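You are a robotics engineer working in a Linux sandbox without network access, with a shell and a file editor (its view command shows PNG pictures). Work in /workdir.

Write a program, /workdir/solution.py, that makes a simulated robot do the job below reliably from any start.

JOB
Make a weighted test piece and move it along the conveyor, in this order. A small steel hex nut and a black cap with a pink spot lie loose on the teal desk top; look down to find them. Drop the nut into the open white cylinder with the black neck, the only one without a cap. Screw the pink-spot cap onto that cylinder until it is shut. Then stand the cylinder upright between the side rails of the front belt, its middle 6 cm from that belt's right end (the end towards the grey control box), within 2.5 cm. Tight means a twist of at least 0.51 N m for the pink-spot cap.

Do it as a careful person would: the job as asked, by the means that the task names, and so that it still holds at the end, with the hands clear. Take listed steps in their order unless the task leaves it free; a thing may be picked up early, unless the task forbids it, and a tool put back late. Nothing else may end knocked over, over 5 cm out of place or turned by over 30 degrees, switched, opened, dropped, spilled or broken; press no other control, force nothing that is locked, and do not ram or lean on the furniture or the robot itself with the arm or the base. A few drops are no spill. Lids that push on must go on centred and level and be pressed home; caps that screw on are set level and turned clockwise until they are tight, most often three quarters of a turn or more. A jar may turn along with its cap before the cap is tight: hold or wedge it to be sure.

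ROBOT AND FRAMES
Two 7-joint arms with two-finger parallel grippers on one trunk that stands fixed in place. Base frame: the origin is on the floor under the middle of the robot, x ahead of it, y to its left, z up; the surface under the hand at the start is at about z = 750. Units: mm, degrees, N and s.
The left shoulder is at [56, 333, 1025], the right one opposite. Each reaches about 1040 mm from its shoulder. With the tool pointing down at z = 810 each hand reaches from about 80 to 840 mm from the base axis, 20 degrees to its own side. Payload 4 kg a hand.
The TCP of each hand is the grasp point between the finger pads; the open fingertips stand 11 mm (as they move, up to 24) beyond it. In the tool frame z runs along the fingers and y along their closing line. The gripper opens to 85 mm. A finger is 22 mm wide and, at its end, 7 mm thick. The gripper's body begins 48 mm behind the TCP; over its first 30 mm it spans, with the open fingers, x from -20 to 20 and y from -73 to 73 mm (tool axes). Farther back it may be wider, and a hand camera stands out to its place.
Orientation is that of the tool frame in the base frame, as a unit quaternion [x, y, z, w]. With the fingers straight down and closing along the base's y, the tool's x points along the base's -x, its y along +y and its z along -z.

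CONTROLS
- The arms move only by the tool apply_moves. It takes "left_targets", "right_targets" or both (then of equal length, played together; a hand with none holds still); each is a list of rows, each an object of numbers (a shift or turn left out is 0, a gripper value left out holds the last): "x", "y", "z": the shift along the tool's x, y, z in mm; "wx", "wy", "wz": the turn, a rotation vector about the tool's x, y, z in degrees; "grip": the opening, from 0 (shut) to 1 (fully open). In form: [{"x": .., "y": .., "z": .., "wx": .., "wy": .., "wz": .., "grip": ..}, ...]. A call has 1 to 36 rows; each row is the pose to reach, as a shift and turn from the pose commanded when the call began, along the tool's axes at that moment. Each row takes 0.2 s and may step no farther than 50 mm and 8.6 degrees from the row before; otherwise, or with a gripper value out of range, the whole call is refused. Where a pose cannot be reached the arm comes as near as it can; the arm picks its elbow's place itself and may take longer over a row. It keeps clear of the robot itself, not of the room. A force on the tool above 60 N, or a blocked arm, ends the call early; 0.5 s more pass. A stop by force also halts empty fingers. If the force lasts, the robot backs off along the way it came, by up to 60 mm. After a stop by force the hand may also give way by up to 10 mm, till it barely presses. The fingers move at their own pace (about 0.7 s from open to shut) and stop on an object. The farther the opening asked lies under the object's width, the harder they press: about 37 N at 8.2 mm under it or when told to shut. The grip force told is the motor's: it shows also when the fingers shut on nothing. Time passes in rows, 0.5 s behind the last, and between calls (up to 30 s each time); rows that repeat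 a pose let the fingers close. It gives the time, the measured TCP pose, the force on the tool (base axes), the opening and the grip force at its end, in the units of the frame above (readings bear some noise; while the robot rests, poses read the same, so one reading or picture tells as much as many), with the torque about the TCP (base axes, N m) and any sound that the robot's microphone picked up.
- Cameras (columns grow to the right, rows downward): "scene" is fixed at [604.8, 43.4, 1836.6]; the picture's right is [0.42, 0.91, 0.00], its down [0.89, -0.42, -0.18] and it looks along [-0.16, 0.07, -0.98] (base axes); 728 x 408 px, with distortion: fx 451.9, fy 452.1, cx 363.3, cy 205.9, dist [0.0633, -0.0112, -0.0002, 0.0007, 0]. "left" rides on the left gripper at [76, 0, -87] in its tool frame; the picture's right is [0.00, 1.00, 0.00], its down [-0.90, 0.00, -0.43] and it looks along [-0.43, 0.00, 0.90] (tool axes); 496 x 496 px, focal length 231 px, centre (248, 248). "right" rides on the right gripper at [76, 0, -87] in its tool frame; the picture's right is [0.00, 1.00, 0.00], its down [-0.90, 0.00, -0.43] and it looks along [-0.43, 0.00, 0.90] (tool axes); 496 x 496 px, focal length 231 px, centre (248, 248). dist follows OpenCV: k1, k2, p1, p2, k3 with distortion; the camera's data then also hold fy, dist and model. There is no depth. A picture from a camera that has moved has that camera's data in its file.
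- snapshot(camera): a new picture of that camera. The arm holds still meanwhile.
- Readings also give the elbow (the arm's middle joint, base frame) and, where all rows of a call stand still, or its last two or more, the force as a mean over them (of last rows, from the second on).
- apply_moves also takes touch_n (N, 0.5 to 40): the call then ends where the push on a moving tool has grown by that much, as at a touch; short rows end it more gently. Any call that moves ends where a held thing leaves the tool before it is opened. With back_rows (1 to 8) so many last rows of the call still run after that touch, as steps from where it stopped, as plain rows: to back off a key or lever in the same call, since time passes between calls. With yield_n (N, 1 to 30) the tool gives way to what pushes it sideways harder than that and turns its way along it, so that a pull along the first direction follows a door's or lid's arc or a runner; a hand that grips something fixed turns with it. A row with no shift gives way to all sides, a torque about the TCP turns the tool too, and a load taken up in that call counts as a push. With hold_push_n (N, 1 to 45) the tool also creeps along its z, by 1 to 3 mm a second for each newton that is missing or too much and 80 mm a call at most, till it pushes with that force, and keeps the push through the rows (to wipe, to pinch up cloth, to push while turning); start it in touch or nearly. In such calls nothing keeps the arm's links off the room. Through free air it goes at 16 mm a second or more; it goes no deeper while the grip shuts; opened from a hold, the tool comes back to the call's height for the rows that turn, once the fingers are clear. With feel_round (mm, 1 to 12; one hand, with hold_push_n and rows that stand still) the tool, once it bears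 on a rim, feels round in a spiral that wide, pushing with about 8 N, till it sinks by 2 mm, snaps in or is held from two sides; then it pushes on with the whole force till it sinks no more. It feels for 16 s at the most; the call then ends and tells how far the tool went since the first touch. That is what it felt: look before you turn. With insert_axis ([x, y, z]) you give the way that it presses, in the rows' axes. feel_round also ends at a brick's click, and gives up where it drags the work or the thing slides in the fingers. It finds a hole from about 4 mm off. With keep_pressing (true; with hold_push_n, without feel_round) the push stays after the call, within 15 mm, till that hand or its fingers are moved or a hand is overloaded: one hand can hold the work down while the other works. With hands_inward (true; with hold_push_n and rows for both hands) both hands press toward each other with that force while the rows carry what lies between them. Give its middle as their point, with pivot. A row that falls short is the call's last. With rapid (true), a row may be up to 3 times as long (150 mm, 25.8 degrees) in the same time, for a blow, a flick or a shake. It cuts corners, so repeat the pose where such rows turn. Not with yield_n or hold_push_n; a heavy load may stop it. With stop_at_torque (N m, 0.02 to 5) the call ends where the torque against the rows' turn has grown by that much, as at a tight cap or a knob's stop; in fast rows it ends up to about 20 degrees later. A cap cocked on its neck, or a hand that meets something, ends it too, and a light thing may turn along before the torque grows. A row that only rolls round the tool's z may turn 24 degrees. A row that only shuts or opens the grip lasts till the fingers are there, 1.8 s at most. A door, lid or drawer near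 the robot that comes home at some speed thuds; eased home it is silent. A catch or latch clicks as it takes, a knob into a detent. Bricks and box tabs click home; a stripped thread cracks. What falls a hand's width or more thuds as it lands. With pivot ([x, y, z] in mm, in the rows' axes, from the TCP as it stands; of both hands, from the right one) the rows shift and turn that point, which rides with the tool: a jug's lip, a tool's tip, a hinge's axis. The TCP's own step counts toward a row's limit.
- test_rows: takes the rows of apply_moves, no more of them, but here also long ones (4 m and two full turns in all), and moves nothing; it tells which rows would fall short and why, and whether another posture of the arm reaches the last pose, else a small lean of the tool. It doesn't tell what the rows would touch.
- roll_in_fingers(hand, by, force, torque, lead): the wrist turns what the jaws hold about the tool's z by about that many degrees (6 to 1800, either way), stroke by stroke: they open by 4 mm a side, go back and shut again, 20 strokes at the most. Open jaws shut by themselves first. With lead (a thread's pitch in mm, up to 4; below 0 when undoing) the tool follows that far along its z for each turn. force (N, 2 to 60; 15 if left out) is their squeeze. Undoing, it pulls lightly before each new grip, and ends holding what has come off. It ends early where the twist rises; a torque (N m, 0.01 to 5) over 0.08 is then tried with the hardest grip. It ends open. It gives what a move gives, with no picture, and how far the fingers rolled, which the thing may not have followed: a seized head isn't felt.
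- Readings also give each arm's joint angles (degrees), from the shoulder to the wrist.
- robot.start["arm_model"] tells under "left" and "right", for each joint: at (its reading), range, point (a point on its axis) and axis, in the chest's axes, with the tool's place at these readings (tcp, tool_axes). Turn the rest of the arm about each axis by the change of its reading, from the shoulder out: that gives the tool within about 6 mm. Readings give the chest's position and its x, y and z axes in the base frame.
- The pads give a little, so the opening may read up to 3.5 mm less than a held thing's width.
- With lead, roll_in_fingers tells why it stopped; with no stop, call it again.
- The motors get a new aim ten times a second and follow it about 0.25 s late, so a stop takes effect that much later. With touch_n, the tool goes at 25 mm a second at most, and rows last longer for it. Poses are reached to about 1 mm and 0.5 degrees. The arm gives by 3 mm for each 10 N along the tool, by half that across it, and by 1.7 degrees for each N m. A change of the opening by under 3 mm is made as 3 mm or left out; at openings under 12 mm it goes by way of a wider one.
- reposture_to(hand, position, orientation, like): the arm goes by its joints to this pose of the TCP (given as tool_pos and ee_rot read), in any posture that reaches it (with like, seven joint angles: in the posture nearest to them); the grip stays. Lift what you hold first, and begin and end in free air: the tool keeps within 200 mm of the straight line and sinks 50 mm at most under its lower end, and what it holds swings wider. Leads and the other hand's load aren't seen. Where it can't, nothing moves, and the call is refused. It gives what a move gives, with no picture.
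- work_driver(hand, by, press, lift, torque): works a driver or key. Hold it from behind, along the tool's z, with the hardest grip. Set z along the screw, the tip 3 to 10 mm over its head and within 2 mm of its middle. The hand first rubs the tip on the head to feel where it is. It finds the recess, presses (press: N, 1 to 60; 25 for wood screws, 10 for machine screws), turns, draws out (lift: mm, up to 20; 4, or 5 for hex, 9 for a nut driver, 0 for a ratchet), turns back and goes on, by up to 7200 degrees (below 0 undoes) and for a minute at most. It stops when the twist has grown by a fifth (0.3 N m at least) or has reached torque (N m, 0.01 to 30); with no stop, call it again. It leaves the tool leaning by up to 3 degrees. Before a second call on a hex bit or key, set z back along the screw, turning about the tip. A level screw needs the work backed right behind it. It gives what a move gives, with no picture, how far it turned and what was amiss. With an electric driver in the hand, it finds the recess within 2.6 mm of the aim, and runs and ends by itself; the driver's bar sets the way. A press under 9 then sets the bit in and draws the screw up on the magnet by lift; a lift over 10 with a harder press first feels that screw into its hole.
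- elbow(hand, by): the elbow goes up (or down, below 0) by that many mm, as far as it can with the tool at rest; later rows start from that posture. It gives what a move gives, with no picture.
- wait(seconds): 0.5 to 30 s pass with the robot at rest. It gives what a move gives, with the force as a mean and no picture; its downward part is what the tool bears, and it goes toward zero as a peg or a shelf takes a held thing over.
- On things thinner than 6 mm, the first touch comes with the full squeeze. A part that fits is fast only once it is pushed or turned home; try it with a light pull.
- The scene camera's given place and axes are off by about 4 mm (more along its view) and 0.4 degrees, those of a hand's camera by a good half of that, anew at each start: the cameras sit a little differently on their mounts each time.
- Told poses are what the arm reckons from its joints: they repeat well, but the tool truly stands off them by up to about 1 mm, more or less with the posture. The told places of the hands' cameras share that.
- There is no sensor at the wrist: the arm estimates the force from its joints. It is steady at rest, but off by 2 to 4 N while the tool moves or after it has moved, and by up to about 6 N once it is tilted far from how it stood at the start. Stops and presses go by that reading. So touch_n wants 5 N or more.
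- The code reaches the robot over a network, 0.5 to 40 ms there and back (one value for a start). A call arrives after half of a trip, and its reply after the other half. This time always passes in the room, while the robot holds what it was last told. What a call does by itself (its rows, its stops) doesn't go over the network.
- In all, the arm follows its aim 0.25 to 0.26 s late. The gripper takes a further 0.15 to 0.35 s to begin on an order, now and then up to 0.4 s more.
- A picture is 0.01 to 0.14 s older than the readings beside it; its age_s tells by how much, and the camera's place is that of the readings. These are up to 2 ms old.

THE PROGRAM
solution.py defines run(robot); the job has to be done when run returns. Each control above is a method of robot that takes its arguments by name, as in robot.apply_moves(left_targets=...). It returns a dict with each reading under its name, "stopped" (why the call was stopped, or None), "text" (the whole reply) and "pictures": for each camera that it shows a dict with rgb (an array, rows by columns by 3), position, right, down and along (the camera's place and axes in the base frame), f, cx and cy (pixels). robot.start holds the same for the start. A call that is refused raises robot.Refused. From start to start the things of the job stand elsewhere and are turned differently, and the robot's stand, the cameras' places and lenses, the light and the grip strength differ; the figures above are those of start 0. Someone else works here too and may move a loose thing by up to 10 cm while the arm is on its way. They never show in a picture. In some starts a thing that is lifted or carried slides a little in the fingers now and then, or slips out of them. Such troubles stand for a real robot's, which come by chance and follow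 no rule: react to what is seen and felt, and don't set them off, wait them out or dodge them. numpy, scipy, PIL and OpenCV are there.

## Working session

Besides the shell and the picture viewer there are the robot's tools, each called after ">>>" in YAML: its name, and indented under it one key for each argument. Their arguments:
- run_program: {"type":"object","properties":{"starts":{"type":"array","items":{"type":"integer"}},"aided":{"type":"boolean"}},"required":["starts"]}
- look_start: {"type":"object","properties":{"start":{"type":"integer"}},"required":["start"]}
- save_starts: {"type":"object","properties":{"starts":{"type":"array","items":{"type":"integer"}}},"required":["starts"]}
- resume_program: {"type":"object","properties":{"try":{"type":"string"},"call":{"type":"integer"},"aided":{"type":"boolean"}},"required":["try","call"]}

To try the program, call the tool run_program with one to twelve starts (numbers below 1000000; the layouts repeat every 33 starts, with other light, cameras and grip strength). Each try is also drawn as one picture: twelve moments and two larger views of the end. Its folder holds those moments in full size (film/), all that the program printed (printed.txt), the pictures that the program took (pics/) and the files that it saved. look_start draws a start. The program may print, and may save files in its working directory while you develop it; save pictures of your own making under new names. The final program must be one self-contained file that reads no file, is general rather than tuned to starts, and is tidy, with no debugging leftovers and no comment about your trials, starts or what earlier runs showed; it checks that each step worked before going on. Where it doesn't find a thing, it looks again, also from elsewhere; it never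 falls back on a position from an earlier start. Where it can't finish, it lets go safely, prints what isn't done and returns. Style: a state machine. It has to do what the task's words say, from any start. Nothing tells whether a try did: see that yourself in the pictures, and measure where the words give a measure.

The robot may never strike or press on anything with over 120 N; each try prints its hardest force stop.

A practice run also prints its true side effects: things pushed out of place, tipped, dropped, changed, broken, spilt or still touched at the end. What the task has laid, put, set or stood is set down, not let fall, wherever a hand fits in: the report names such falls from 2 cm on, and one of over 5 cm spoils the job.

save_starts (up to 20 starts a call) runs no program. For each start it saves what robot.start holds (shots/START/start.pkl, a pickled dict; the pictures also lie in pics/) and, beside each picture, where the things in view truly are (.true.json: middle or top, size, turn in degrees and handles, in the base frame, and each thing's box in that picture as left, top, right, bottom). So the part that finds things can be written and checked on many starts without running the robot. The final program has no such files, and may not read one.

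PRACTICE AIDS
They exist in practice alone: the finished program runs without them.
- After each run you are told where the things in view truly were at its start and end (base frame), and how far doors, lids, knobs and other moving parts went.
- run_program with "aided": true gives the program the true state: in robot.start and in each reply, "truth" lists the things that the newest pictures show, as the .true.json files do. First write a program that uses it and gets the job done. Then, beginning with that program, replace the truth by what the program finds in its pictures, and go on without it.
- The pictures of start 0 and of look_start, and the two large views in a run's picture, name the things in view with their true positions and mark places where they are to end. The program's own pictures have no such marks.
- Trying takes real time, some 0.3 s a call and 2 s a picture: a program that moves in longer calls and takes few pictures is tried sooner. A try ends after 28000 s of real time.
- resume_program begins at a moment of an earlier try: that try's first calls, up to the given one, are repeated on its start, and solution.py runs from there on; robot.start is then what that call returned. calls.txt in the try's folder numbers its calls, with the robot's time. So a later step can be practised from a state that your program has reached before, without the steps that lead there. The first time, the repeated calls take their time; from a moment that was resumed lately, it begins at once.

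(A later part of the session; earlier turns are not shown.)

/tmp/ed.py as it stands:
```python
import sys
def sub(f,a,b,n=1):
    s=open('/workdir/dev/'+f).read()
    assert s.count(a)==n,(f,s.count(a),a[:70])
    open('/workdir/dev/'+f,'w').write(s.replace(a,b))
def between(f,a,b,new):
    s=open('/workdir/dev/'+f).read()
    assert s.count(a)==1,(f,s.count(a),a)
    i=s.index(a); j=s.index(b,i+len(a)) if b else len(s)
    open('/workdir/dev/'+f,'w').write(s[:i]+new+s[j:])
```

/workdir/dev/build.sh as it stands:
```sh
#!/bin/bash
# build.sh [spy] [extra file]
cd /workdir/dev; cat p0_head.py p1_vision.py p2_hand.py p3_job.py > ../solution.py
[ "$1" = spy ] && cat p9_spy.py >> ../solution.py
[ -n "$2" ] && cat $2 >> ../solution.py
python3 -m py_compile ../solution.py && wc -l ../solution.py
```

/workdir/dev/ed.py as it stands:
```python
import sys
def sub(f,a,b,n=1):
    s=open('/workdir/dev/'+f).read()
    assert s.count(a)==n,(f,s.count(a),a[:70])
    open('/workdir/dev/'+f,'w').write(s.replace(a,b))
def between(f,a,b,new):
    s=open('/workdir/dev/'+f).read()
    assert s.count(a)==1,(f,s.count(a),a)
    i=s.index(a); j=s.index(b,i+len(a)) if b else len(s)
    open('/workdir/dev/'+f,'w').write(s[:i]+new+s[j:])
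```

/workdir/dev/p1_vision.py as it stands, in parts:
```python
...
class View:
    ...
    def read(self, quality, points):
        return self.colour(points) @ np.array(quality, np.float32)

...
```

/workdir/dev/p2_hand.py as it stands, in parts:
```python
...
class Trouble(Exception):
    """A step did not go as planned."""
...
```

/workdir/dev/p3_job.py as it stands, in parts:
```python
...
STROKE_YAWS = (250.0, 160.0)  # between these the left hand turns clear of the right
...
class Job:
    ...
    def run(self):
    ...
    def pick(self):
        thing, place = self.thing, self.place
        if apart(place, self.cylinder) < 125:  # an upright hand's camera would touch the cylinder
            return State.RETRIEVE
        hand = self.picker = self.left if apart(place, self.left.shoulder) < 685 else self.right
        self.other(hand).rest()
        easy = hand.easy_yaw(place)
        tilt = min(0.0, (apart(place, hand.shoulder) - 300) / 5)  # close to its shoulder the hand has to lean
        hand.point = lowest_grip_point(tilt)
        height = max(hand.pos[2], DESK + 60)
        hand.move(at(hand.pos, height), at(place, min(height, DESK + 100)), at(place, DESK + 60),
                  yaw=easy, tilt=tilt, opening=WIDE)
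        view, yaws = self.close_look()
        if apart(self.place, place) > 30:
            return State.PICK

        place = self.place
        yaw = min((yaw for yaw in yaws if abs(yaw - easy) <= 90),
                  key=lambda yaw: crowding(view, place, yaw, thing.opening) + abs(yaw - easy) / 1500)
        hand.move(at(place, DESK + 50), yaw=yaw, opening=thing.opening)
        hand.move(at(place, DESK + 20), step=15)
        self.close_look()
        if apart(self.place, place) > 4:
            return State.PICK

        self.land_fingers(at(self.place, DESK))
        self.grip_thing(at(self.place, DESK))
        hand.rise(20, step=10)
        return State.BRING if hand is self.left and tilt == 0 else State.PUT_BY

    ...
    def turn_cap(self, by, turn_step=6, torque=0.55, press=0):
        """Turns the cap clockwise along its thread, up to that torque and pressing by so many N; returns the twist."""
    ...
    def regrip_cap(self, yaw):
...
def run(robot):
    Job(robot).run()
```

>>> run_program:
  starts: [3,15,20]
  aided: true

```text
start 3: the program ran to its end; ended at 435 s after 306 calls; force stops 0; side effects: none; picture: runs/031_start3/film.png
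truly, at the start (base frame, mm): nut middle [436.0, -128.0, 754.0], turned -87.0 degrees; pink-topped cylinder middle [600.0, 289.0, 864.0], turned -90.0 degrees; front belt right end top [598.0, -130.0, 829.0], turned -90.0 degrees; pink-spot cap middle [420.0, -70.0, 756.0], turned -90.0 degrees; front idler wheel middle [591.0, 309.0, 801.0], turned to 0.0 degrees (shut 0.0, open 360.0); front drive wheel middle [590.0, -166.0, 801.0], turned to 0.0 degrees (shut 0.0, open 360.0)
truly, at the end (base frame, mm): nut middle [602.0, -130.0, 837.0], turned 52.0 degrees; pink-topped cylinder middle [600.0, -128.0, 864.0], turned -113.0 degrees; front belt right end top [598.0, -130.0, 829.0], turned -90.0 degrees; pink-spot cap middle [600.0, -128.0, 896.0], turned 47.0 degrees; front drive wheel middle [590.0, -166.0, 801.0], turned to 0.0 degrees (shut 0.0, open 360.0); sensor lead middle [584.0, -178.0, 759.0]; control lead middle [679.0, -187.0, 788.0]; speed table note middle [519.0, -271.0, 751.0], its own corners [[466.0, -221.0, 750.0], [466.0, -321.0, 750.0], [571.0, -321.0, 750.0], [571.0, -221.0, 750.0]], 100% lying open; power switch middle [559.0, -360.0, 796.0], turned to 11.0 degrees (shut -11.0, open 11.0); pin note middle [611.0, -261.0, 750.0], its own corners [[587.0, -220.0, 750.0], [606.0, -308.0, 750.0], [636.0, -301.0, 750.0], [617.0, -213.0, 750.0]], 100% lying open; front belt selector middle [496.0, -372.0, 802.0], turned to 0.0 degrees (shut -45.0, open 45.0); rear belt selector middle [496.0, -438.0, 802.0], turned to 0.0 degrees (shut -45.0, open 45.0); wiring list middle [757.0, -256.0, 750.0], turned -87.0 degrees; front idler wheel middle [591.0, 309.0, 801.0], turned to 0.0 degrees (shut 0.0, open 360.0); rear drive wheel middle [843.0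, -154.0, 801.0], turned to 0.0 degrees (shut 0.0, open 360.0); jog button middle [559.0, -485.0, 794.0], slid to -0.0 (shut 0.0, open 3.0)
truly, parts that move: front idler wheel turns from 0 (shut) to 360 (open) degrees: 0 at the start, 0 to 0 on the way, 0 at the end; front drive wheel turns from 0 (shut) to 360 (open) degrees: 0 at the start, 0 to 0 on the way, 0 at the end; power switch turns from -11 (shut) to 11 (open) degrees: 11 at the start, 11 to 11 on the way, 11 at the end; front belt selector turns from -45 (shut) to 45 (open) degrees: 0 at the start, 0 to 0 on the way, 0 at the end; rear belt selector turns from -45 (shut) to 45 (open) degrees: 0 at the start, 0 to 0 on the way, 0 at the end; jog button slides from 0 (shut) to 3 (open) mm: -0 at the start, -0 to -0 on the way, -0 at the end; rear drive wheel turns from 0 (shut) to 360 (open) degrees: 0 at the start, 0 to 0 on the way, 0 at the end; speed dial turns from 0 (shut) to 180 (open) degrees: 90 at the start, 90 to 90 on the way, 90 at the end
Trouble while aiming at the neck: DROPPED.
NEW 15 true [-23. -99. 766.   0.] err [ 0.3 -1.1]
Trouble while aiming at the neck: DROPPED.
NEW 21 true [-16. -76. 765.   0.] err [ 3.3 -0.5]
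Trouble while bringing to the cylinder: stopped in row 7 (left hand): the held thing left the tool; the commanded pose is now the measured one.
Trouble while aiming at the neck: DROPPED.
NEW 31 true [-23. -99. 766.   0.] err [ 2.4 -0.1]
Trouble while picking up: the nut isn't where it was seen.
NEW 38 true [ -21. -100.  766.    0.] err [ 0.5 -1.1]
Trouble while aiming at the neck: DROPPED.
NEW 44 true [ -27. -113.  754.    0.] err [ 2.3 -0.5]
The test piece is made and stands at the belt's right end.

start 15: the program ran to its end; ended at 448 s after 308 calls; force stops 0; side effects: none; picture: runs/031_start15/film.png
truly, at the start (base frame, mm): nut middle [436.0, 49.0, 754.0], turned -167.0 degrees; pink-topped cylinder middle [649.0, 339.0, 864.0], turned -90.0 degrees; front belt right end top [648.0, -80.0, 829.0], turned -90.0 degrees; pink-spot cap middle [470.0, -20.0, 756.0], turned -90.0 degrees; front drive wheel middle [641.0, -116.0, 801.0], turned to 0.0 degrees (shut 0.0, open 360.0); front idler wheel middle [641.0, 359.0, 801.0], turned to 0.0 degrees (shut 0.0, open 360.0); sensor lead middle [634.0, -128.0, 759.0]; speed table note middle [569.0, -221.0, 751.0], its own corners [[517.0, -171.0, 750.0], [516.0, -271.0, 750.0], [621.0, -271.0, 750.0], [622.0, -171.0, 750.0]], 100% lying open; front belt selector middle [546.0, -322.0, 802.0], turned to 0.0 degrees (shut -45.0, open 45.0)
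truly, at the end (base frame, mm): nut middle [642.0, -84.0, 837.0], turned -50.0 degrees; pink-topped cylinder middle [646.0, -79.0, 864.0], turned -116.0 degrees; front belt right end top [648.0, -80.0, 829.0], turned -90.0 degrees; pink-spot cap middle [646.0, -79.0, 896.0], turned 41.0 degrees; front drive wheel middle [641.0, -116.0, 801.0], turned to 0.0 degrees (shut 0.0, open 360.0); sensor lead middle [634.0, -128.0, 759.0]; control lead middle [729.0, -137.0, 788.0]; speed table note middle [569.0, -221.0, 751.0], its own corners [[517.0, -171.0, 750.0], [516.0, -271.0, 750.0], [621.0, -271.0, 750.0], [622.0, -171.0, 750.0]], 100% lying open; pin note middle [662.0, -211.0, 750.0], its own corners [[637.0, -170.0, 750.0], [656.0, -258.0, 750.0], [686.0, -251.0, 750.0], [667.0, -163.0, 750.0]], 100% lying open; wiring list middle [807.0, -205.0, 750.0], turned -87.0 degrees; front idler wheel middle [641.0, 359.0, 801.0], turned to 0.0 degrees (shut 0.0, open 360.0); rear drive wheel middle [893.0, -104.0, 801.0], turned to 0.0 degrees (shut 0.0, open 360.0); mains cord middle [725.0, -378.0, 757.0]; speed dial middle [546.0, -454.0, 802.0], turned to 90.0 degrees (shut 0.0, open 180.0); reset button middle [609.0, -470.0, 794.0], slid to -0.0 (shut 0.0, open 3.0); black laptop middle [803.0, -378.0, 760.0], turned -80.0 degrees
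truly, parts that move: front drive wheel turns from 0 (shut) to 360 (open) degrees: 0 at the start, 0 to 0 on the way, 0 at the end; front idler wheel turns from 0 (shut) to 360 (open) degrees: 0 at the start, 0 to 0 on the way, 0 at the end; front belt selector turns from -45 (shut) to 45 (open) degrees: 0 at the start, 0 to 0 on the way, 0 at the end; power switch turns from -11 (shut) to 11 (open) degrees: 11 at the start, 11 to 11 on the way, 11 at the end; rear belt selector turns from -45 (shut) to 45 (open) degrees: 0 at the start, 0 to 0 on the way, 0 at the end; jog button slides from 0 (shut) to 3 (open) mm: -0 at the start, -0 to -0 on the way, -0 at the end; rear drive wheel turns from 0 (shut) to 360 (open) degrees: 0 at the start, 0 to 0 on the way, 0 at the end; rear idler wheel turns from 0 (shut) to 360 (open) degrees: 0 at the start, 0 to 0 on the way, 0 at the end
Trouble while bringing to the cylinder: stopped in row 10 (left hand): the held thing left the tool; the commanded pose is now the measured one.
Trouble while aiming at the neck: DROPPED.
NEW 19 true [-49. -61. 769.  90.] err [1.8 0.1]
Trouble while picking up: the nut isn't where it was seen.
Trouble while searching the desk: the nut isn't in sight.
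NEW 33 true [-281. -206.  758.   90.] err None
Trouble while looking into the cylinder: the nut isn't in it.
Trouble while aiming at the neck: DROPPED.
NEW 40 true [  45. -121.  754.    0.] err [ 1.3 -0.6]
Trouble while aiming at the neck: DROPPED.
NEW 46 true [ -78. -122.  754.  180.] err [0.7 0.2]
Trouble while aiming at the neck: DROPPED.
NEW 52 true [-329. -178.  754.  180.] err None
Trouble while looking into the cylinder: the nut isn't in it.
The test piece is made and stands at the belt's right end.

start 20: the program ran to its end; ended at 289 s after 190 calls; force stops 0; side effects: spare is still touched; picture: runs/031_start20/film.png
truly, at the start (base frame, mm): nut middle [411.0, -468.0, 754.0], turned -96.0 degrees; pink-topped cylinder middle [599.0, 239.0, 864.0], turned -90.0 degrees; front belt right end top [598.0, -180.0, 829.0], turned -90.0 degrees; pink-spot cap middle [420.0, -120.0, 756.0], turned -90.0 degrees; front drive wheel middle [591.0, -216.0, 801.0], turned to 0.0 degrees (shut 0.0, open 360.0); sensor lead middle [584.0, -228.0, 759.0]; speed table note middle [519.0, -321.0, 751.0], its own corners [[467.0, -271.0, 750.0], [466.0, -371.0, 750.0], [571.0, -371.0, 750.0], [572.0, -271.0, 750.0]], 100% lying open; control lead middle [679.0, -237.0, 788.0]; front belt selector middle [496.0, -422.0, 802.0], turned to 0.0 degrees (shut -45.0, open 45.0); power switch middle [559.0, -410.0, 796.0], turned to 11.0 degrees (shut -11.0, open 11.0); pin note middle [612.0, -311.0, 750.0], its own corners [[587.0, -270.0, 750.0], [606.0, -358.0, 750.0], [636.0, -351.0, 750.0], [617.0, -263.0, 750.0]], 100% lying open
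truly, at the end (base frame, mm): nut middle [105.0, 284.0, 748.0], turned 172.0 degrees; pink-topped cylinder middle [599.0, 239.0, 864.0], turned -90.0 degrees; front belt right end top [598.0, -180.0, 829.0], turned -90.0 degrees; mode dial middle [496.0, -619.0, 802.0], turned to 0.0 degrees (shut 0.0, open 60.0); blue-spot cap middle [511.0, -717.0, 821.0], turned -90.0 degrees; speed dial middle [496.0, -554.0, 802.0], turned to 90.0 degrees (shut 0.0, open 180.0); emergency stop button middle [558.0, -621.0, 819.0], slid to 0.0 (shut 0.0, open 6.0); rear belt selector middle [496.0, -488.0, 802.0], turned to 0.0 degrees (shut -45.0, open 45.0); green-spot cap middle [511.0, -789.0, 821.0], turned -40.0 degrees; yellow-spot cap middle [579.0, -717.0, 821.0], turned 10.0 degrees; reset button middle [559.0, -570.0, 794.0], slid to -0.0 (shut 0.0, open 3.0); blue-topped cylinder middle [511.0, -717.0, 789.0], turned -90.0 degrees; jog button middle [559.0, -535.0, 794.0], slid to -0.0 (shut 0.0, open 3.0); front belt selector middle [496.0, -422.0, 802.0], turned to 0.0 degrees (shut -45.0, open 45.0); green-topped cylinder middle [511.0, -789.0, 789.0], turned -40.0 degrees; yellow-topped cylinder middle [579.0, -717.0, 789.0], turned 10.0 degrees
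truly, parts that move: front drive wheel turns from 0 (shut) to 360 (open) degrees: 0 at the start, 0 to 0 on the way, 0 at the end; front belt selector turns from -45 (shut) to 45 (open) degrees: 0 at the start, 0 to 0 on the way, 0 at the end; power switch turns from -11 (shut) to 11 (open) degrees: 11 at the start, 11 to 11 on the way, 11 at the end; front idler wheel turns from 0 (shut) to 360 (open) degrees: 0 at the start, 0 to 0 on the way, 0 at the end; rear belt selector turns from -45 (shut) to 45 (open) degrees: 0 at the start, 0 to 0 on the way, 0 at the end; jog button slides from 0 (shut) to 3 (open) mm: -0 at the start, -0 to -0 on the way, -0 at the end; rear drive wheel turns from 0 (shut) to 360 (open) degrees: 0 at the start, 0 to 0 on the way, 0 at the end; mode dial turns from 0 (shut) to 60 (open) degrees: 0 at the start, 0 to 0 on the way, 0 at the end
Trouble while aiming at the neck: DROPPED.
NEW 19 true [ -52. -150.  758.   90.] err None
Trouble while looking into the cylinder: the nut isn't in it.
Trouble while aiming at the neck: DROPPED.
NEW 26 true [  46. -493.  748.   90.] err None
Trouble while looking into the cylinder: the nut isn't in it.
Trouble while searching the desk: the nut isn't in sight.
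NEW 35 true [  46. -493.  748.   90.] err None
Trouble while looking into the cylinder: the nut isn't in it.
Trouble while searching the desk: the nut isn't in sight.
NEW 44 true [  46. -493.  748.   90.] err None
Trouble while looking into the cylinder: the nut isn't in it.
Trouble while searching the desk: the nut isn't in sight.
NEW 53 true [  46. -493.  748.   90.] err None
Trouble while looking into the cylinder: the nut isn't in it.
Trouble while searching the desk: the nut isn't in sight.
Not done: drop the nut into the cylinder; screw the cap on; stand the cylinder at the belt's right end.
```

```bash
cd /workdir && cat > /tmp/e.py <<'EOF'
exec(open('/workdir/dev/ed.py').read())
J='p3_job.py'
sub(J,'''would touch the cylinder
''','''would touch the cylinder
            self.false_leads.append(place)
''')
EOF
python3 /tmp/e.py
cat > dev/x_fault.py <<'EOF'

def body(j):
    screw=j.screw; n=[0]
    def faulty():
        n[0]+=1
        if n[0]==1:
            j.regrip_cap(STROKE_YAWS[0]); j.turn_cap(50); raise Trouble('INJECTED')
        return screw()
    j.screw=faulty
    if abs(j.robot.T['nut'][0]-304)>3:
        def bad(): raise Trouble('INJECTED')
        j.tighten=bad
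    j.run()
EOF
dev/build.sh spy x_fault.py; awk 'length>120{print FILENAME": "FNR": "$0}' dev/p[0-3]*.py
```

```text
1109 ../solution.py
dev/p1_vision.py: 156:     """Green plates on both sides, as only the front belt's right end has them, and purple rails running on from there."""
dev/p2_hand.py: 19:     """The tool's orientation. The camera is on the side away from yaw, and tilt swings the fingers towards that side."""
dev/p2_hand.py: 117:                 values = [*to_tool.apply(point - rot.apply(self.point) - origin), *(to_tool * rot).as_rotvec(degrees=True)]
dev/p2_hand.py: 226:             best = optimize.minimize(misfit, best, method="Nelder-Mead", options={"initial_simplex": simplex, "xatol": 0.03}).x
dev/p3_job.py: 85:         self.to_do = ["drop the nut into the cylinder", "screw the cap on", "stand the cylinder at the belt's right end"]
```

>>> run_program:
  starts: [0,5]
  aided: true

```text
start 0: the program ran to its end; ended at 298 s after 162 calls; force stops 0; side effects: none; picture: runs/032_start0/film.png
truly, at the start (base frame, mm): nut middle [304.0, -63.0, 754.0], turned 73.0 degrees; pink-topped cylinder middle [650.0, 289.0, 864.0], turned -90.0 degrees; front belt right end top [648.0, -130.0, 829.0], turned -90.0 degrees; pink-spot cap middle [470.0, -70.0, 756.0], turned -90.0 degrees; front drive wheel middle [640.0, -166.0, 801.0], turned to 0.0 degrees (shut 0.0, open 360.0); sensor lead middle [634.0, -178.0, 759.0]; speed table note middle [569.0, -271.0, 751.0], its own corners [[516.0, -221.0, 750.0], [516.0, -321.0, 750.0], [621.0, -321.0, 750.0], [621.0, -221.0, 750.0]], 100% lying open; front belt selector middle [546.0, -372.0, 802.0], turned to 0.0 degrees (shut -45.0, open 45.0); power switch middle [609.0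, -360.0, 796.0], turned to 11.0 degrees (shut -11.0, open 11.0); control lead middle [729.0, -187.0, 788.0]; pin note middle [661.0, -261.0, 750.0], its own corners [[637.0, -220.0, 750.0], [656.0, -308.0, 750.0], [686.0, -301.0, 750.0], [667.0, -213.0, 750.0]], 100% lying open; rear belt selector middle [546.0, -438.0, 802.0], turned to 0.0 degrees (shut -45.0, open 45.0)
truly, at the end (base frame, mm): nut middle [478.0, 247.0, 758.0], turned -23.0 degrees; pink-topped cylinder middle [477.0, 248.0, 785.0], turned 88.0 degrees; front belt right end top [648.0, -130.0, 829.0], turned -90.0 degrees; blue-spot cap middle [561.0, -667.0, 821.0], turned -90.0 degrees; mode dial middle [546.0, -569.0, 802.0], turned to 0.0 degrees (shut 0.0, open 60.0); green-spot cap middle [561.0, -739.0, 821.0], turned -40.0 degrees; speed dial middle [546.0, -504.0, 802.0], turned to 90.0 degrees (shut 0.0, open 180.0); emergency stop button middle [608.0, -571.0, 819.0], slid to 0.0 (shut 0.0, open 6.0); blue-topped cylinder middle [561.0, -667.0, 789.0], turned -90.0 degrees; yellow-spot cap middle [629.0, -667.0, 821.0], turned 10.0 degrees; pink-spot cap middle [477.0, 248.0, 819.0], turned -78.0 degrees; green-topped cylinder middle [561.0, -739.0, 789.0], turned -40.0 degrees; rear belt selector middle [546.0, -438.0, 802.0], turned to 0.0 degrees (shut -45.0, open 45.0); reset button middle [609.0, -520.0, 794.0], slid to -0.0 (shut 0.0, open 3.0); yellow-topped cylinder middle [629.0, -667.0, 789.0], turned 10.0 degrees; jog button middle [609.0, -485.0, 794.0], slid to -0.0 (shut 0.0, open 3.0)
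truly, parts that move: front drive wheel turns from 0 (shut) to 360 (open) degrees: 0 at the start, 0 to 0 on the way, 0 at the end; front belt selector turns from -45 (shut) to 45 (open) degrees: 0 at the start, 0 to 0 on the way, 0 at the end; power switch turns from -11 (shut) to 11 (open) degrees: 11 at the start, 11 to 11 on the way, 11 at the end; rear belt selector turns from -45 (shut) to 45 (open) degrees: 0 at the start, 0 to 0 on the way, 0 at the end; front idler wheel turns from 0 (shut) to 360 (open) degrees: 0 at the start, 0 to 0 on the way, 0 at the end; jog button slides from 0 (shut) to 3 (open) mm: -0 at the start, -0 to -0 on the way, -0 at the end; rear drive wheel turns from 0 (shut) to 360 (open) degrees: 0 at the start, 0 to 0 on the way, 0 at the end; mode dial turns from 0 (shut) to 60 (open) degrees: 0 at the start, 0 to 0 on the way, 0 at the end
Trouble while screwing the cap down: INJECTED.
Trouble while taking the cap off again: the right arm refused a move: it found no way there; nothing moved.
Trouble while putting down within the left hand's reach: something is in the way.
Trouble while putting down within the left hand's reach: something is in the way.
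Trouble while putting down within the left hand's reach: something is in the way.
Trouble while putting down within the left hand's reach: something is in the way.
Trouble while putting down within the left hand's reach: something is in the way.
Trouble while putting down within the left hand's reach: something is in the way.
Trouble while putting down within the left hand's reach: something is in the way.
Trouble while putting down within the left hand's reach: something is in the way.
Trouble while letting go: something is in the way.
Not done: screw the cap on; stand the cylinder at the belt's right end.

start 5: the program ran to its end; ended at 332 s after 196 calls; force stops 0; side effects: none; picture: runs/032_start5/film.png
truly, at the start (base frame, mm): nut middle [361.0, -228.0, 754.0], turned -61.0 degrees; pink-topped cylinder middle [700.0, 289.0, 864.0], turned -90.0 degrees; front belt right end top [698.0, -130.0, 829.0], turned -90.0 degrees; pink-spot cap middle [520.0, -70.0, 756.0], turned -90.0 degrees
truly, at the end (base frame, mm): nut middle [699.0, 292.0, 837.0], turned 34.0 degrees; pink-topped cylinder middle [698.0, 290.0, 864.0], turned -91.0 degrees; front belt right end top [698.0, -130.0, 829.0], turned -90.0 degrees; blue-spot cap middle [611.0, -667.0, 821.0], turned -90.0 degrees; mode dial middle [596.0, -569.0, 802.0], turned to 0.0 degrees (shut 0.0, open 60.0); speed dial middle [596.0, -504.0, 802.0], turned to 90.0 degrees (shut 0.0, open 180.0); blue-topped cylinder middle [611.0, -667.0, 789.0], turned -90.0 degrees; emergency stop button middle [658.0, -571.0, 819.0], slid to 0.0 (shut 0.0, open 6.0); green-topped cylinder middle [611.0, -739.0, 789.0], turned -40.0 degrees; pink-spot cap middle [698.0, 290.0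, 896.0], turned 128.0 degrees; rear belt selector middle [596.0, -438.0, 802.0], turned to 0.0 degrees (shut -45.0, open 45.0); reset button middle [659.0, -520.0, 794.0], slid to -0.0 (shut 0.0, open 3.0); jog button middle [659.0, -485.0, 794.0], slid to -0.0 (shut 0.0, open 3.0); yellow-topped cylinder middle [679.0, -667.0, 789.0], turned 10.0 degrees; grey test piece tray middle [645.0, -703.0, 759.0], turned -90.0 degrees; front belt selector middle [596.0, -372.0, 802.0], turned to 0.0 degrees (shut -45.0, open 45.0)
truly, parts that move: front idler wheel turns from 0 (shut) to 360 (open) degrees: 0 at the start, 0 to 0 on the way, 0 at the end; front drive wheel turns from 0 (shut) to 360 (open) degrees: 0 at the start, 0 to 0 on the way, 0 at the end; power switch turns from -11 (shut) to 11 (open) degrees: 11 at the start, 11 to 11 on the way, 11 at the end; front belt selector turns from -45 (shut) to 45 (open) degrees: 0 at the start, 0 to 0 on the way, 0 at the end; rear belt selector turns from -45 (shut) to 45 (open) degrees: 0 at the start, 0 to 0 on the way, 0 at the end; jog button slides from 0 (shut) to 3 (open) mm: -0 at the start, -0 to -0 on the way, -0 at the end; speed dial turns from 0 (shut) to 180 (open) degrees: 90 at the start, 90 to 90 on the way, 90 at the end; rear drive wheel turns from 0 (shut) to 360 (open) degrees: 0 at the start, 0 to 0 on the way, 0 at the end
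Trouble while aiming at the neck: stopped in row 3 (left hand): the held thing left the tool; the commanded pose is now the measured one.
Trouble while looking into the cylinder: the nut isn't in it.
Trouble while screwing the cap down: INJECTED.
Trouble while tightening the cap: INJECTED.
Trouble while tightening the cap: INJECTED.
Trouble while tightening the cap: INJECTED.
Not done: screw the cap on; stand the cylinder at the belt's right end.
```

```bash
cd /workdir && for s in 0 5; do grep -E "take_cap_back|REFUSED" runs/032_start$s/log.txt | sed 's/ take_cap_back//; s/Tz [^ ]* [^ ]* //; s/q \[[^]]*\]//; s/nut\[[^]]*\]//; s/stopped in row.*/STOP/; s/, /,/g' | cut -c1-150; echo; done; grep -A3 -m1 " aim a" runs/032_start5/log.txt | grep -o "^#[^F]*\|nut\[[^]]*\]" | tr '\n' ' '; grep -m1 " check_nut a" runs/032_start5/log.txt | grep -o "nut\[[^]]*\]"
```

```text
#87 134.2 aL [649.5,289.2,893.5] y200 t0 F [2,1,-6] o 37.2 36  |  cap[649,289,901,-77,0] cyl[649,289,868,-89,0] |  
#88 135.5 aL [649.3,289.7,897.3] y200 t0 F [3,0,-10] o 37.2 37  |  cap[649,289,905,-77,0] cyl[649,289,872,-89,0] |  
#89 138.7 aL [649.4,288.8,889.7] y200 t-0 F [-1,0,-1] o 37.2 36  |  cap[649,288,897,-77,0] cyl[649,288,864,-89,0] | STOP
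#90 139.8 aL [648.5,289.2,889.7] y200 t-0 F [-1,0,-2] o 50.2 0  |  cap[650,288,897,-77,0] cyl[650,288,864,-89,0] |  
#91 141.5 aL [648.3,289.5,889.3] y160 t-0 F [-1,2,-1] o 50.2 0  |  cap[650,288,897,-76,0] cyl[649,288,864,-89,0] |  
#92 143.3 aL [648.2,289.1,889.5] y160 t-0 F [-1,2,-1] o 37.2 37  |  cap[650,288,897,-76,0] cyl[649,288,864,-89,0] |  
#93 147.0 aL [648.6,288.1,890.5] y250 t-0 F [-2,-2,-2] o 37.2 37  |  cap[649,289,898,13,0] cyl[649,289,864,-89,0] |  
#94 148.3 aL [648.2,288.8,894.4] y250 t0 F [1,-2,-4] o 37.2 36  |  cap[649,290,902,13,1] cyl[649,290,868,-89,0] |  
#95 149.6 aL [648.0,289.1,897.7] y250 t0 F [1,-1,-8] o 37.2 37  |  cap[649,290,905,13,1] cyl[649,290,871,-89,1] |  
#96 152.9 aL [648.6,288.0,890.4] y250 t-0 F [1,-3,-3] o 37.2 36  |  cap[649,289,898,13,0] cyl[649,289,864,-89,0] | STOP
#97 154.0 aL [648.3,289.4,890.2] y250 t0 F [-1,0,-1] o 50.2 0  |  cap[650,289,898,13,0] cyl[650,288,864,-89,0] |  
#98 156.9 aL [648.3,288.9,889.9] y160 t0 F [-1,0,-1] o 50.2 0  |  cap[649,289,898,13,0] cyl[649,289,864,-89,0] |  
#99 158.0 aL [648.3,289.0,890.0] y160 t0 F [-1,1,-2] o 37.2 37  |  cap[649,289,898,13,0] cyl[649,289,864,-89,0] |  
#100 161.7 aL [647.8,288.7,890.7] y250 t-0 F [0,1,0] o 37.2 37  |  cap[648,289,899,104,0] cyl[649,289,864,-89,0] |  
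#101 163.0 aL [648.1,288.5,896.6] y250 t0 F [-1,2,-2] o 37.2 37  |  cap[649,289,905,104,1] cyl[649,289,864,-89,0] |  
#102 164.9 aR [649.2,288.9,830.2] y205 t85 F [2,-1,3] o 38.8 37  |  cap[649,289,905,104,1] cyl[650,289,864,-89,0] |  
#103 166.6 aR [648.6,288.9,829.3] y205 t84 F [4,0,-4] o 85.1 0  |  cap[649,289,904,104,1] cyl[650,289,864,-89,0] |  
#104 167.9 aR [603.2,267.2,836.0] y205 t84 F [3,0,-5] o 85.1 0  |  cap[649,289,904,104,1] cyl[650,289,864,-89,0] |  
#105 169.0 aR [618.5,278.7,983.9] y205 t84 F [0,0,-10] o 85.1 1  |  cap[651,288,908,103,0] cyl[650,289,864,-89,0] |  
REFUSED reposture_to it found no way there; nothing moved
#107 170.3 aL [649.2,288.3,902.4] y250 t0 F [5,0,-2] o 37.2 36  |  cap[650,289,911,103,0] cyl[650,289,864,-89,0] |  
#108 171.6 aL [649.3,288.1,906.9] y250 t-0 F [5,0,-3] o 37.2 36  |  cap[650,288,915,103,0] cyl[650,289,864,-89,0] |  
#109 174.9 aL [648.8,288.2,897.1] y250 t0 F [2,0,0] o 37.2 37  |  cap[649,288,905,103,0] cyl[650,289,864,-89,0] | STOP
#110 176.0 aL [648.2,288.2,896.3] y250 t-0 F [4,1,-3] o 50.2 0  |  cap[650,289,898,105,0] cyl[650,289,864,-89,0] |  
#111 178.9 aL [649.4,290.8,890.8] y161 t-0 F [5,2,-2] o 50.2 0  |  cap[650,289,898,105,0] cyl[650,289,864,-89,0] |  
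#112 179.6 aL [648.5,290.3,890.6] y160 t0 F [7,4,-2] o 50.2 0  |  cap[650,289,898,105,0] cyl[650,289,864,-89,0] |  
#113 180.3 aL [648.4,289.7,890.5] y160 t-0 F [8,6,-2] o 50.2 0  |  cap[650,289,898,105,0] cyl[650,289,864,-89,0] |  
#114 181.9 aL [648.3,288.1,891.6] y160 t-0 F [7,3,1] o 37.2 36  |  cap[649,288,898,105,0] cyl[649,288,864,-89,0] |  
#115 186.0 aL [648.1,290.0,891.5] y249 t0 F [6,6,2] o 37.2 36  |  cap[649,291,898,-167,0] cyl[649,291,864,0,0] |  
#116 187.3 aL [647.8,290.5,893.9] y249 t0 F [6,6,-5] o 37.2 36  |  cap[648,291,900,-167,0] cyl[648,291,866,0,0] |  
#117 188.7 aL [647.5,290.5,898.1] y249 t0 F [6,5,-8] o 37.2 37  |  cap[648,291,905,-167,0] cyl[648,291,871,0,0] |  
#118 191.3 aL [648.9,292.4,891.6] y248 t-0 F [0,4,-1] o 37.2 37  |  cap[649,293,898,-167,0] cyl[649,293,864,-1,0] | STOP
#119 192.4 aL [649.0,292.1,889.6] y248 t-0 F [1,4,-2] o 50.2 0  |  cap[649,293,898,-167,0] cyl[649,293,864,-1,0] |  
#120 195.3 aL [649.1,288.4,892.0] y161 t-0 F [3,1,-3] o 50.2 0  |  cap[649,293,898,-167,0] cyl[649,293,864,-1,0] |  
#121 196.0 aL [648.3,289.1,890.7] y160 t-0 F [3,0,-1] o 50.2 0  |  cap[649,293,898,-167,0] cyl[649,293,864,-1,0] |  
#122 197.6 aL [647.7,288.1,891.7] y160 t0 F [2,0,1] o 37.2 37  |  cap[647,288,898,-168,0] cyl[647,288,864,-1,0] |  
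#123 201.3 aL [646.3,288.0,891.6] y250 t-0 F [1,0,1] o 37.2 37  |  cap[646,287,898,-78,0] cyl[646,287,864,88,0] |  
#124 202.6 aL [646.0,287.8,896.1] y250 t0 F [-2,1,-1] o 37.2 36  |  cap[646,287,903,-78,0] cyl[646,287,869,88,0] |  
#125 203.9 aL [646.2,287.9,902.4] y250 t0 F [0,2,-1] o 37.2 36  |  cap[646,287,909,-78,0] cyl[646,287,875,88,0] |  
#126 205.2 aR [569.7,257.1,1001.5] y206 t84 F [4,0,-5] o 85.1 0  |  cap[646,287,909,-78,0] cyl[646,287,875,88,0] |  
#127 205.9 aR [570.1,257.4,989.2] y206 t84 F [3,0,-4] o 85.1 0  |  cap[646,287,909,-78,0] cyl[646,287,875,88,0] |  
#128 209.0 rR [742.4,-330.0,1067.7] y180 t84 F [4,1,-2] o 85.1 0  |  cap[646,287,909,-78,0] cyl[646,287,875,88,0] |  
#129 216.7 rR [400.3,-620.1,1046.8] y140 t0 F [1,0,0] o 85.1 0  |  cap[646,287,909,-78,0] cyl[646,287,875,88,0] |  

#111 161.2 aL [698.6,289.1,893.5] y200 t-0 F [1,0,-4] o 37.1 34  |  cap[699,289,901,-107,0] cyl[699,289,868,-90,0] |  
#112 162.5 aL [699.2,289.4,898.4] y200 t0 F [3,2,-7] o 37.1 34  |  cap[700,289,906,-107,1] cyl[700,290,872,-90,1] |  
#113 165.8 aL [698.7,288.6,890.0] y200 t0 F [0,0,1] o 37.1 34  |  cap[699,289,897,-107,0] cyl[700,289,864,-90,0] | STOP
#114 166.9 aL [698.7,288.6,890.0] y200 t0 F [0,2,1] o 49.9 0  |  cap[700,289,897,-107,0] cyl[700,289,864,-90,0] |  
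#115 168.6 aL [698.3,289.2,889.8] y160 t-0 F [-1,1,0] o 49.9 0  |  cap[700,289,897,-107,0] cyl[700,289,864,-90,0] |  
#116 169.7 aL [698.1,289.5,890.0] y160 t-0 F [0,1,0] o 37.1 34  |  cap[700,289,897,-107,0] cyl[700,289,864,-90,0] |  
#117 173.4 aL [698.0,288.9,890.9] y250 t-0 F [1,-2,0] o 37.1 34  |  cap[698,290,898,-17,0] cyl[699,290,864,-90,0] |  
#118 174.8 aL [698.4,289.0,894.2] y250 t0 F [2,-2,-3] o 37.1 34  |  cap[699,290,901,-17,0] cyl[699,290,867,-90,0] |  
#119 176.1 aL [698.0,289.9,897.9] y250 t0 F [4,-1,-6] o 37.1 34  |  cap[698,291,905,-17,0] cyl[699,291,871,-90,0] |  
#120 179.3 aL [698.3,288.4,890.8] y250 t-0 F [0,-1,2] o 37.1 34  |  cap[699,290,898,-17,0] cyl[699,290,864,-90,0] | STOP
#121 180.5 aL [698.0,289.2,890.2] y250 t-0 F [0,0,1] o 50.4 0  |  cap[699,290,898,-17,0] cyl[699,290,864,-90,0] |  
#122 183.4 aL [698.2,290.3,891.1] y160 t0 F [-1,0,1] o 50.4 0  |  cap[699,290,898,-17,0] cyl[699,290,864,-90,0] |  
#123 184.3 aL [698.7,287.8,889.2] y160 t-0 F [-2,1,0] o 50.4 0  |  cap[699,290,898,-17,0] cyl[699,290,864,-90,0] |  
#124 185.0 aL [697.8,288.9,890.4] y160 t-0 F [0,1,0] o 50.4 0  |  cap[699,290,898,-17,0] cyl[699,290,864,-90,0] |  
#125 186.8 aL [698.1,289.7,890.7] y160 t0 F [0,2,4] o 37.1 34  |  cap[699,290,898,-17,0] cyl[699,290,864,-90,0] |  
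#126 190.3 aL [697.8,289.4,890.8] y250 t-0 F [0,1,0] o 37.1 34  |  cap[698,290,898,73,0] cyl[699,290,864,-90,0] |  
#127 191.7 aL [698.1,289.5,896.8] y250 t-0 F [0,2,-1] o 37.1 34  |  cap[698,290,904,73,0] cyl[699,290,864,-90,0] |  
#128 193.2 aR [698.6,289.5,828.6] y205 t84 F [-4,4,10] o 38.7 34  |  cap[698,290,904,73,0] cyl[699,290,864,-90,0] |  
#129 195.3 aR [698.3,289.4,828.2] y205 t84 F [-2,5,5] o 85.1 0  |  cap[698,290,904,73,0] cyl[699,290,864,-90,0] |  
#130 196.6 aR [653.2,267.5,836.7] y205 t84 F [0,5,4] o 85.1 0  |  cap[698,290,904,73,0] cyl[699,290,864,-90,0] |  
#131 197.8 aR [669.2,279.2,983.0] y206 t83 F [-6,7,-3] o 85.1 1  |  cap[698,290,908,72,1] cyl[699,290,864,-90,0] |  
#132 200.7 rR [742.7,-330.4,1067.6] y180 t84 F [-1,4,6] o 85.1 0  |  cap[698,290,904,73,0] cyl[698,289,864,-90,0] |  
#133 208.5 rR [399.6,-620.0,1046.9] y140 t0 F [0,0,1] o 85.1 0  |  cap[698,290,904,73,0] cyl[698,289,864,-90,0] |  

#42 64.2 aim aL [615.2, 269.1, 933.3] y205 t-0  nut[560, 256, 760, 25, 0] #43 65.3 retrieve aL [615.3, 269.1, 936.2] y205 t-0  nut[560, 256, 754, 25, 0] #44 66.2 retrieve aL [614.8, 269.0, 990.8] y205 t-0  nut[560, 256, 754, 25, 0] nut[560, 256, 754, 25, 0]
```

```bash
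cd /workdir && cat dev/build.sh && cat dev/ed.py && cat dev/x_fault.py && wc -l dev/p*.py && cat dev/p0_head.py
```

```text
#!/bin/bash
# build.sh [spy] [extra file]
cd /workdir/dev; cat p0_head.py p1_vision.py p2_hand.py p3_job.py > ../solution.py
[ "$1" = spy ] && cat p9_spy.py >> ../solution.py
[ -n "$2" ] && cat $2 >> ../solution.py
python3 -m py_compile ../solution.py && wc -l ../solution.py
import sys
def sub(f,a,b,n=1):
    s=open('/workdir/dev/'+f).read()
    assert s.count(a)==n,(f,s.count(a),a[:70])
    open('/workdir/dev/'+f,'w').write(s.replace(a,b))
def between(f,a,b,new):
    s=open('/workdir/dev/'+f).read()
    assert s.count(a)==1,(f,s.count(a),a)
    i=s.index(a); j=s.index(b,i+len(a)) if b else len(s)
    open('/workdir/dev/'+f,'w').write(s[:i]+new+s[j:])

def body(j):
    screw=j.screw; n=[0]
    def faulty():
        n[0]+=1
        if n[0]==1:
            j.regrip_cap(STROKE_YAWS[0]); j.turn_cap(50); raise Trouble('INJECTED')
        return screw()
    j.screw=faulty
    if abs(j.robot.T['nut'][0]-304)>3:
        def bad(): raise Trouble('INJECTED')
        j.tighten=bad
    j.run()
   56 dev/p0_head.py
  212 dev/p1_vision.py
  227 dev/p2_hand.py
  551 dev/p3_job.py
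   50 dev/p9_spy.py
  182 dev/proto.py
 1278 total
"""Make a weighted test piece: nut into the open cylinder, cap screwed on, cylinder stood at the belt's right end.

The left hand works from above with the nut and the cap. The right hand holds the cylinder from the side and
carries it along the belt. Lengths are in mm and angles in degrees, in the base frame.
"""
import math
from collections import Counter
from enum import Enum
from typing import Callable, NamedTuple

import cv2
import numpy as np
from scipy import ndimage, optimize
from scipy.spatial.transform import Rotation

# Heights of the work place and sizes of the things.
DESK, BOARD, BELT, RAIL_TOP = 750.0, 761.0, 829.0, 846.0
BAND_TOP, NECK_TOP = BELT + 38, BELT + 70
BODY_RADIUS, MOUTH_RADIUS = 20.0, 13.1
CAP_RADIUS, CAP_HEIGHT, THREAD_PITCH = 18.5, 12.0, 3.0
NUT_FLATS, NUT_HEIGHT = 16.0, 8.0
SHUT_TOP = NECK_TOP + 3
PLATE_SIDE, PLATE_FROM, PLATE_TO = 33.0, 13.0, 126.0  # the green side plates, from the middle of the belt's right end
BOARD_FRONT, FRAME_FRONT = -106.0, -38.0  # the conveyor's base board and frame, from the belt's middle line
BOX_FRONT, BOX_SIDE = -142.0, -140.0  # the control box, from that line and from the belt's right end
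GOAL_FROM_END = 60.0


def at(xy, z):
    """Points with the given x and y at height z."""
    xy = np.asarray(xy, float)[..., :2]
    return np.concatenate([xy, np.broadcast_to(np.asarray(z, float)[..., None], xy.shape[:-1] + (1,))], -1)


def unit(degrees):
    return np.stack([np.cos(np.radians(degrees)), np.sin(np.radians(degrees))], -1)


def bearing(vector):
    return np.degrees(np.arctan2(vector[..., 1], vector[..., 0]))


def apart(a, b):
    return float(np.linalg.norm(np.asarray(a)[:2] - np.asarray(b)[:2]))


def grid(centre, reach, step):
    """A lattice of places round centre; reach is one half-width or one for each axis."""
    counts = np.round(np.broadcast_to(reach, 2) / step)
    axes = [np.arange(-n, n + 1) * step for n in counts]
    return np.asarray(centre, float)[:2] + np.stack(np.meshgrid(*axes, indexing="ij"), -1)


def ring(places, radius, z, angles):
    """For each place, points at these angles on a circle round it."""
    return at(places[..., None, :] + np.asarray(radius)[..., None] * unit(angles), z)
```

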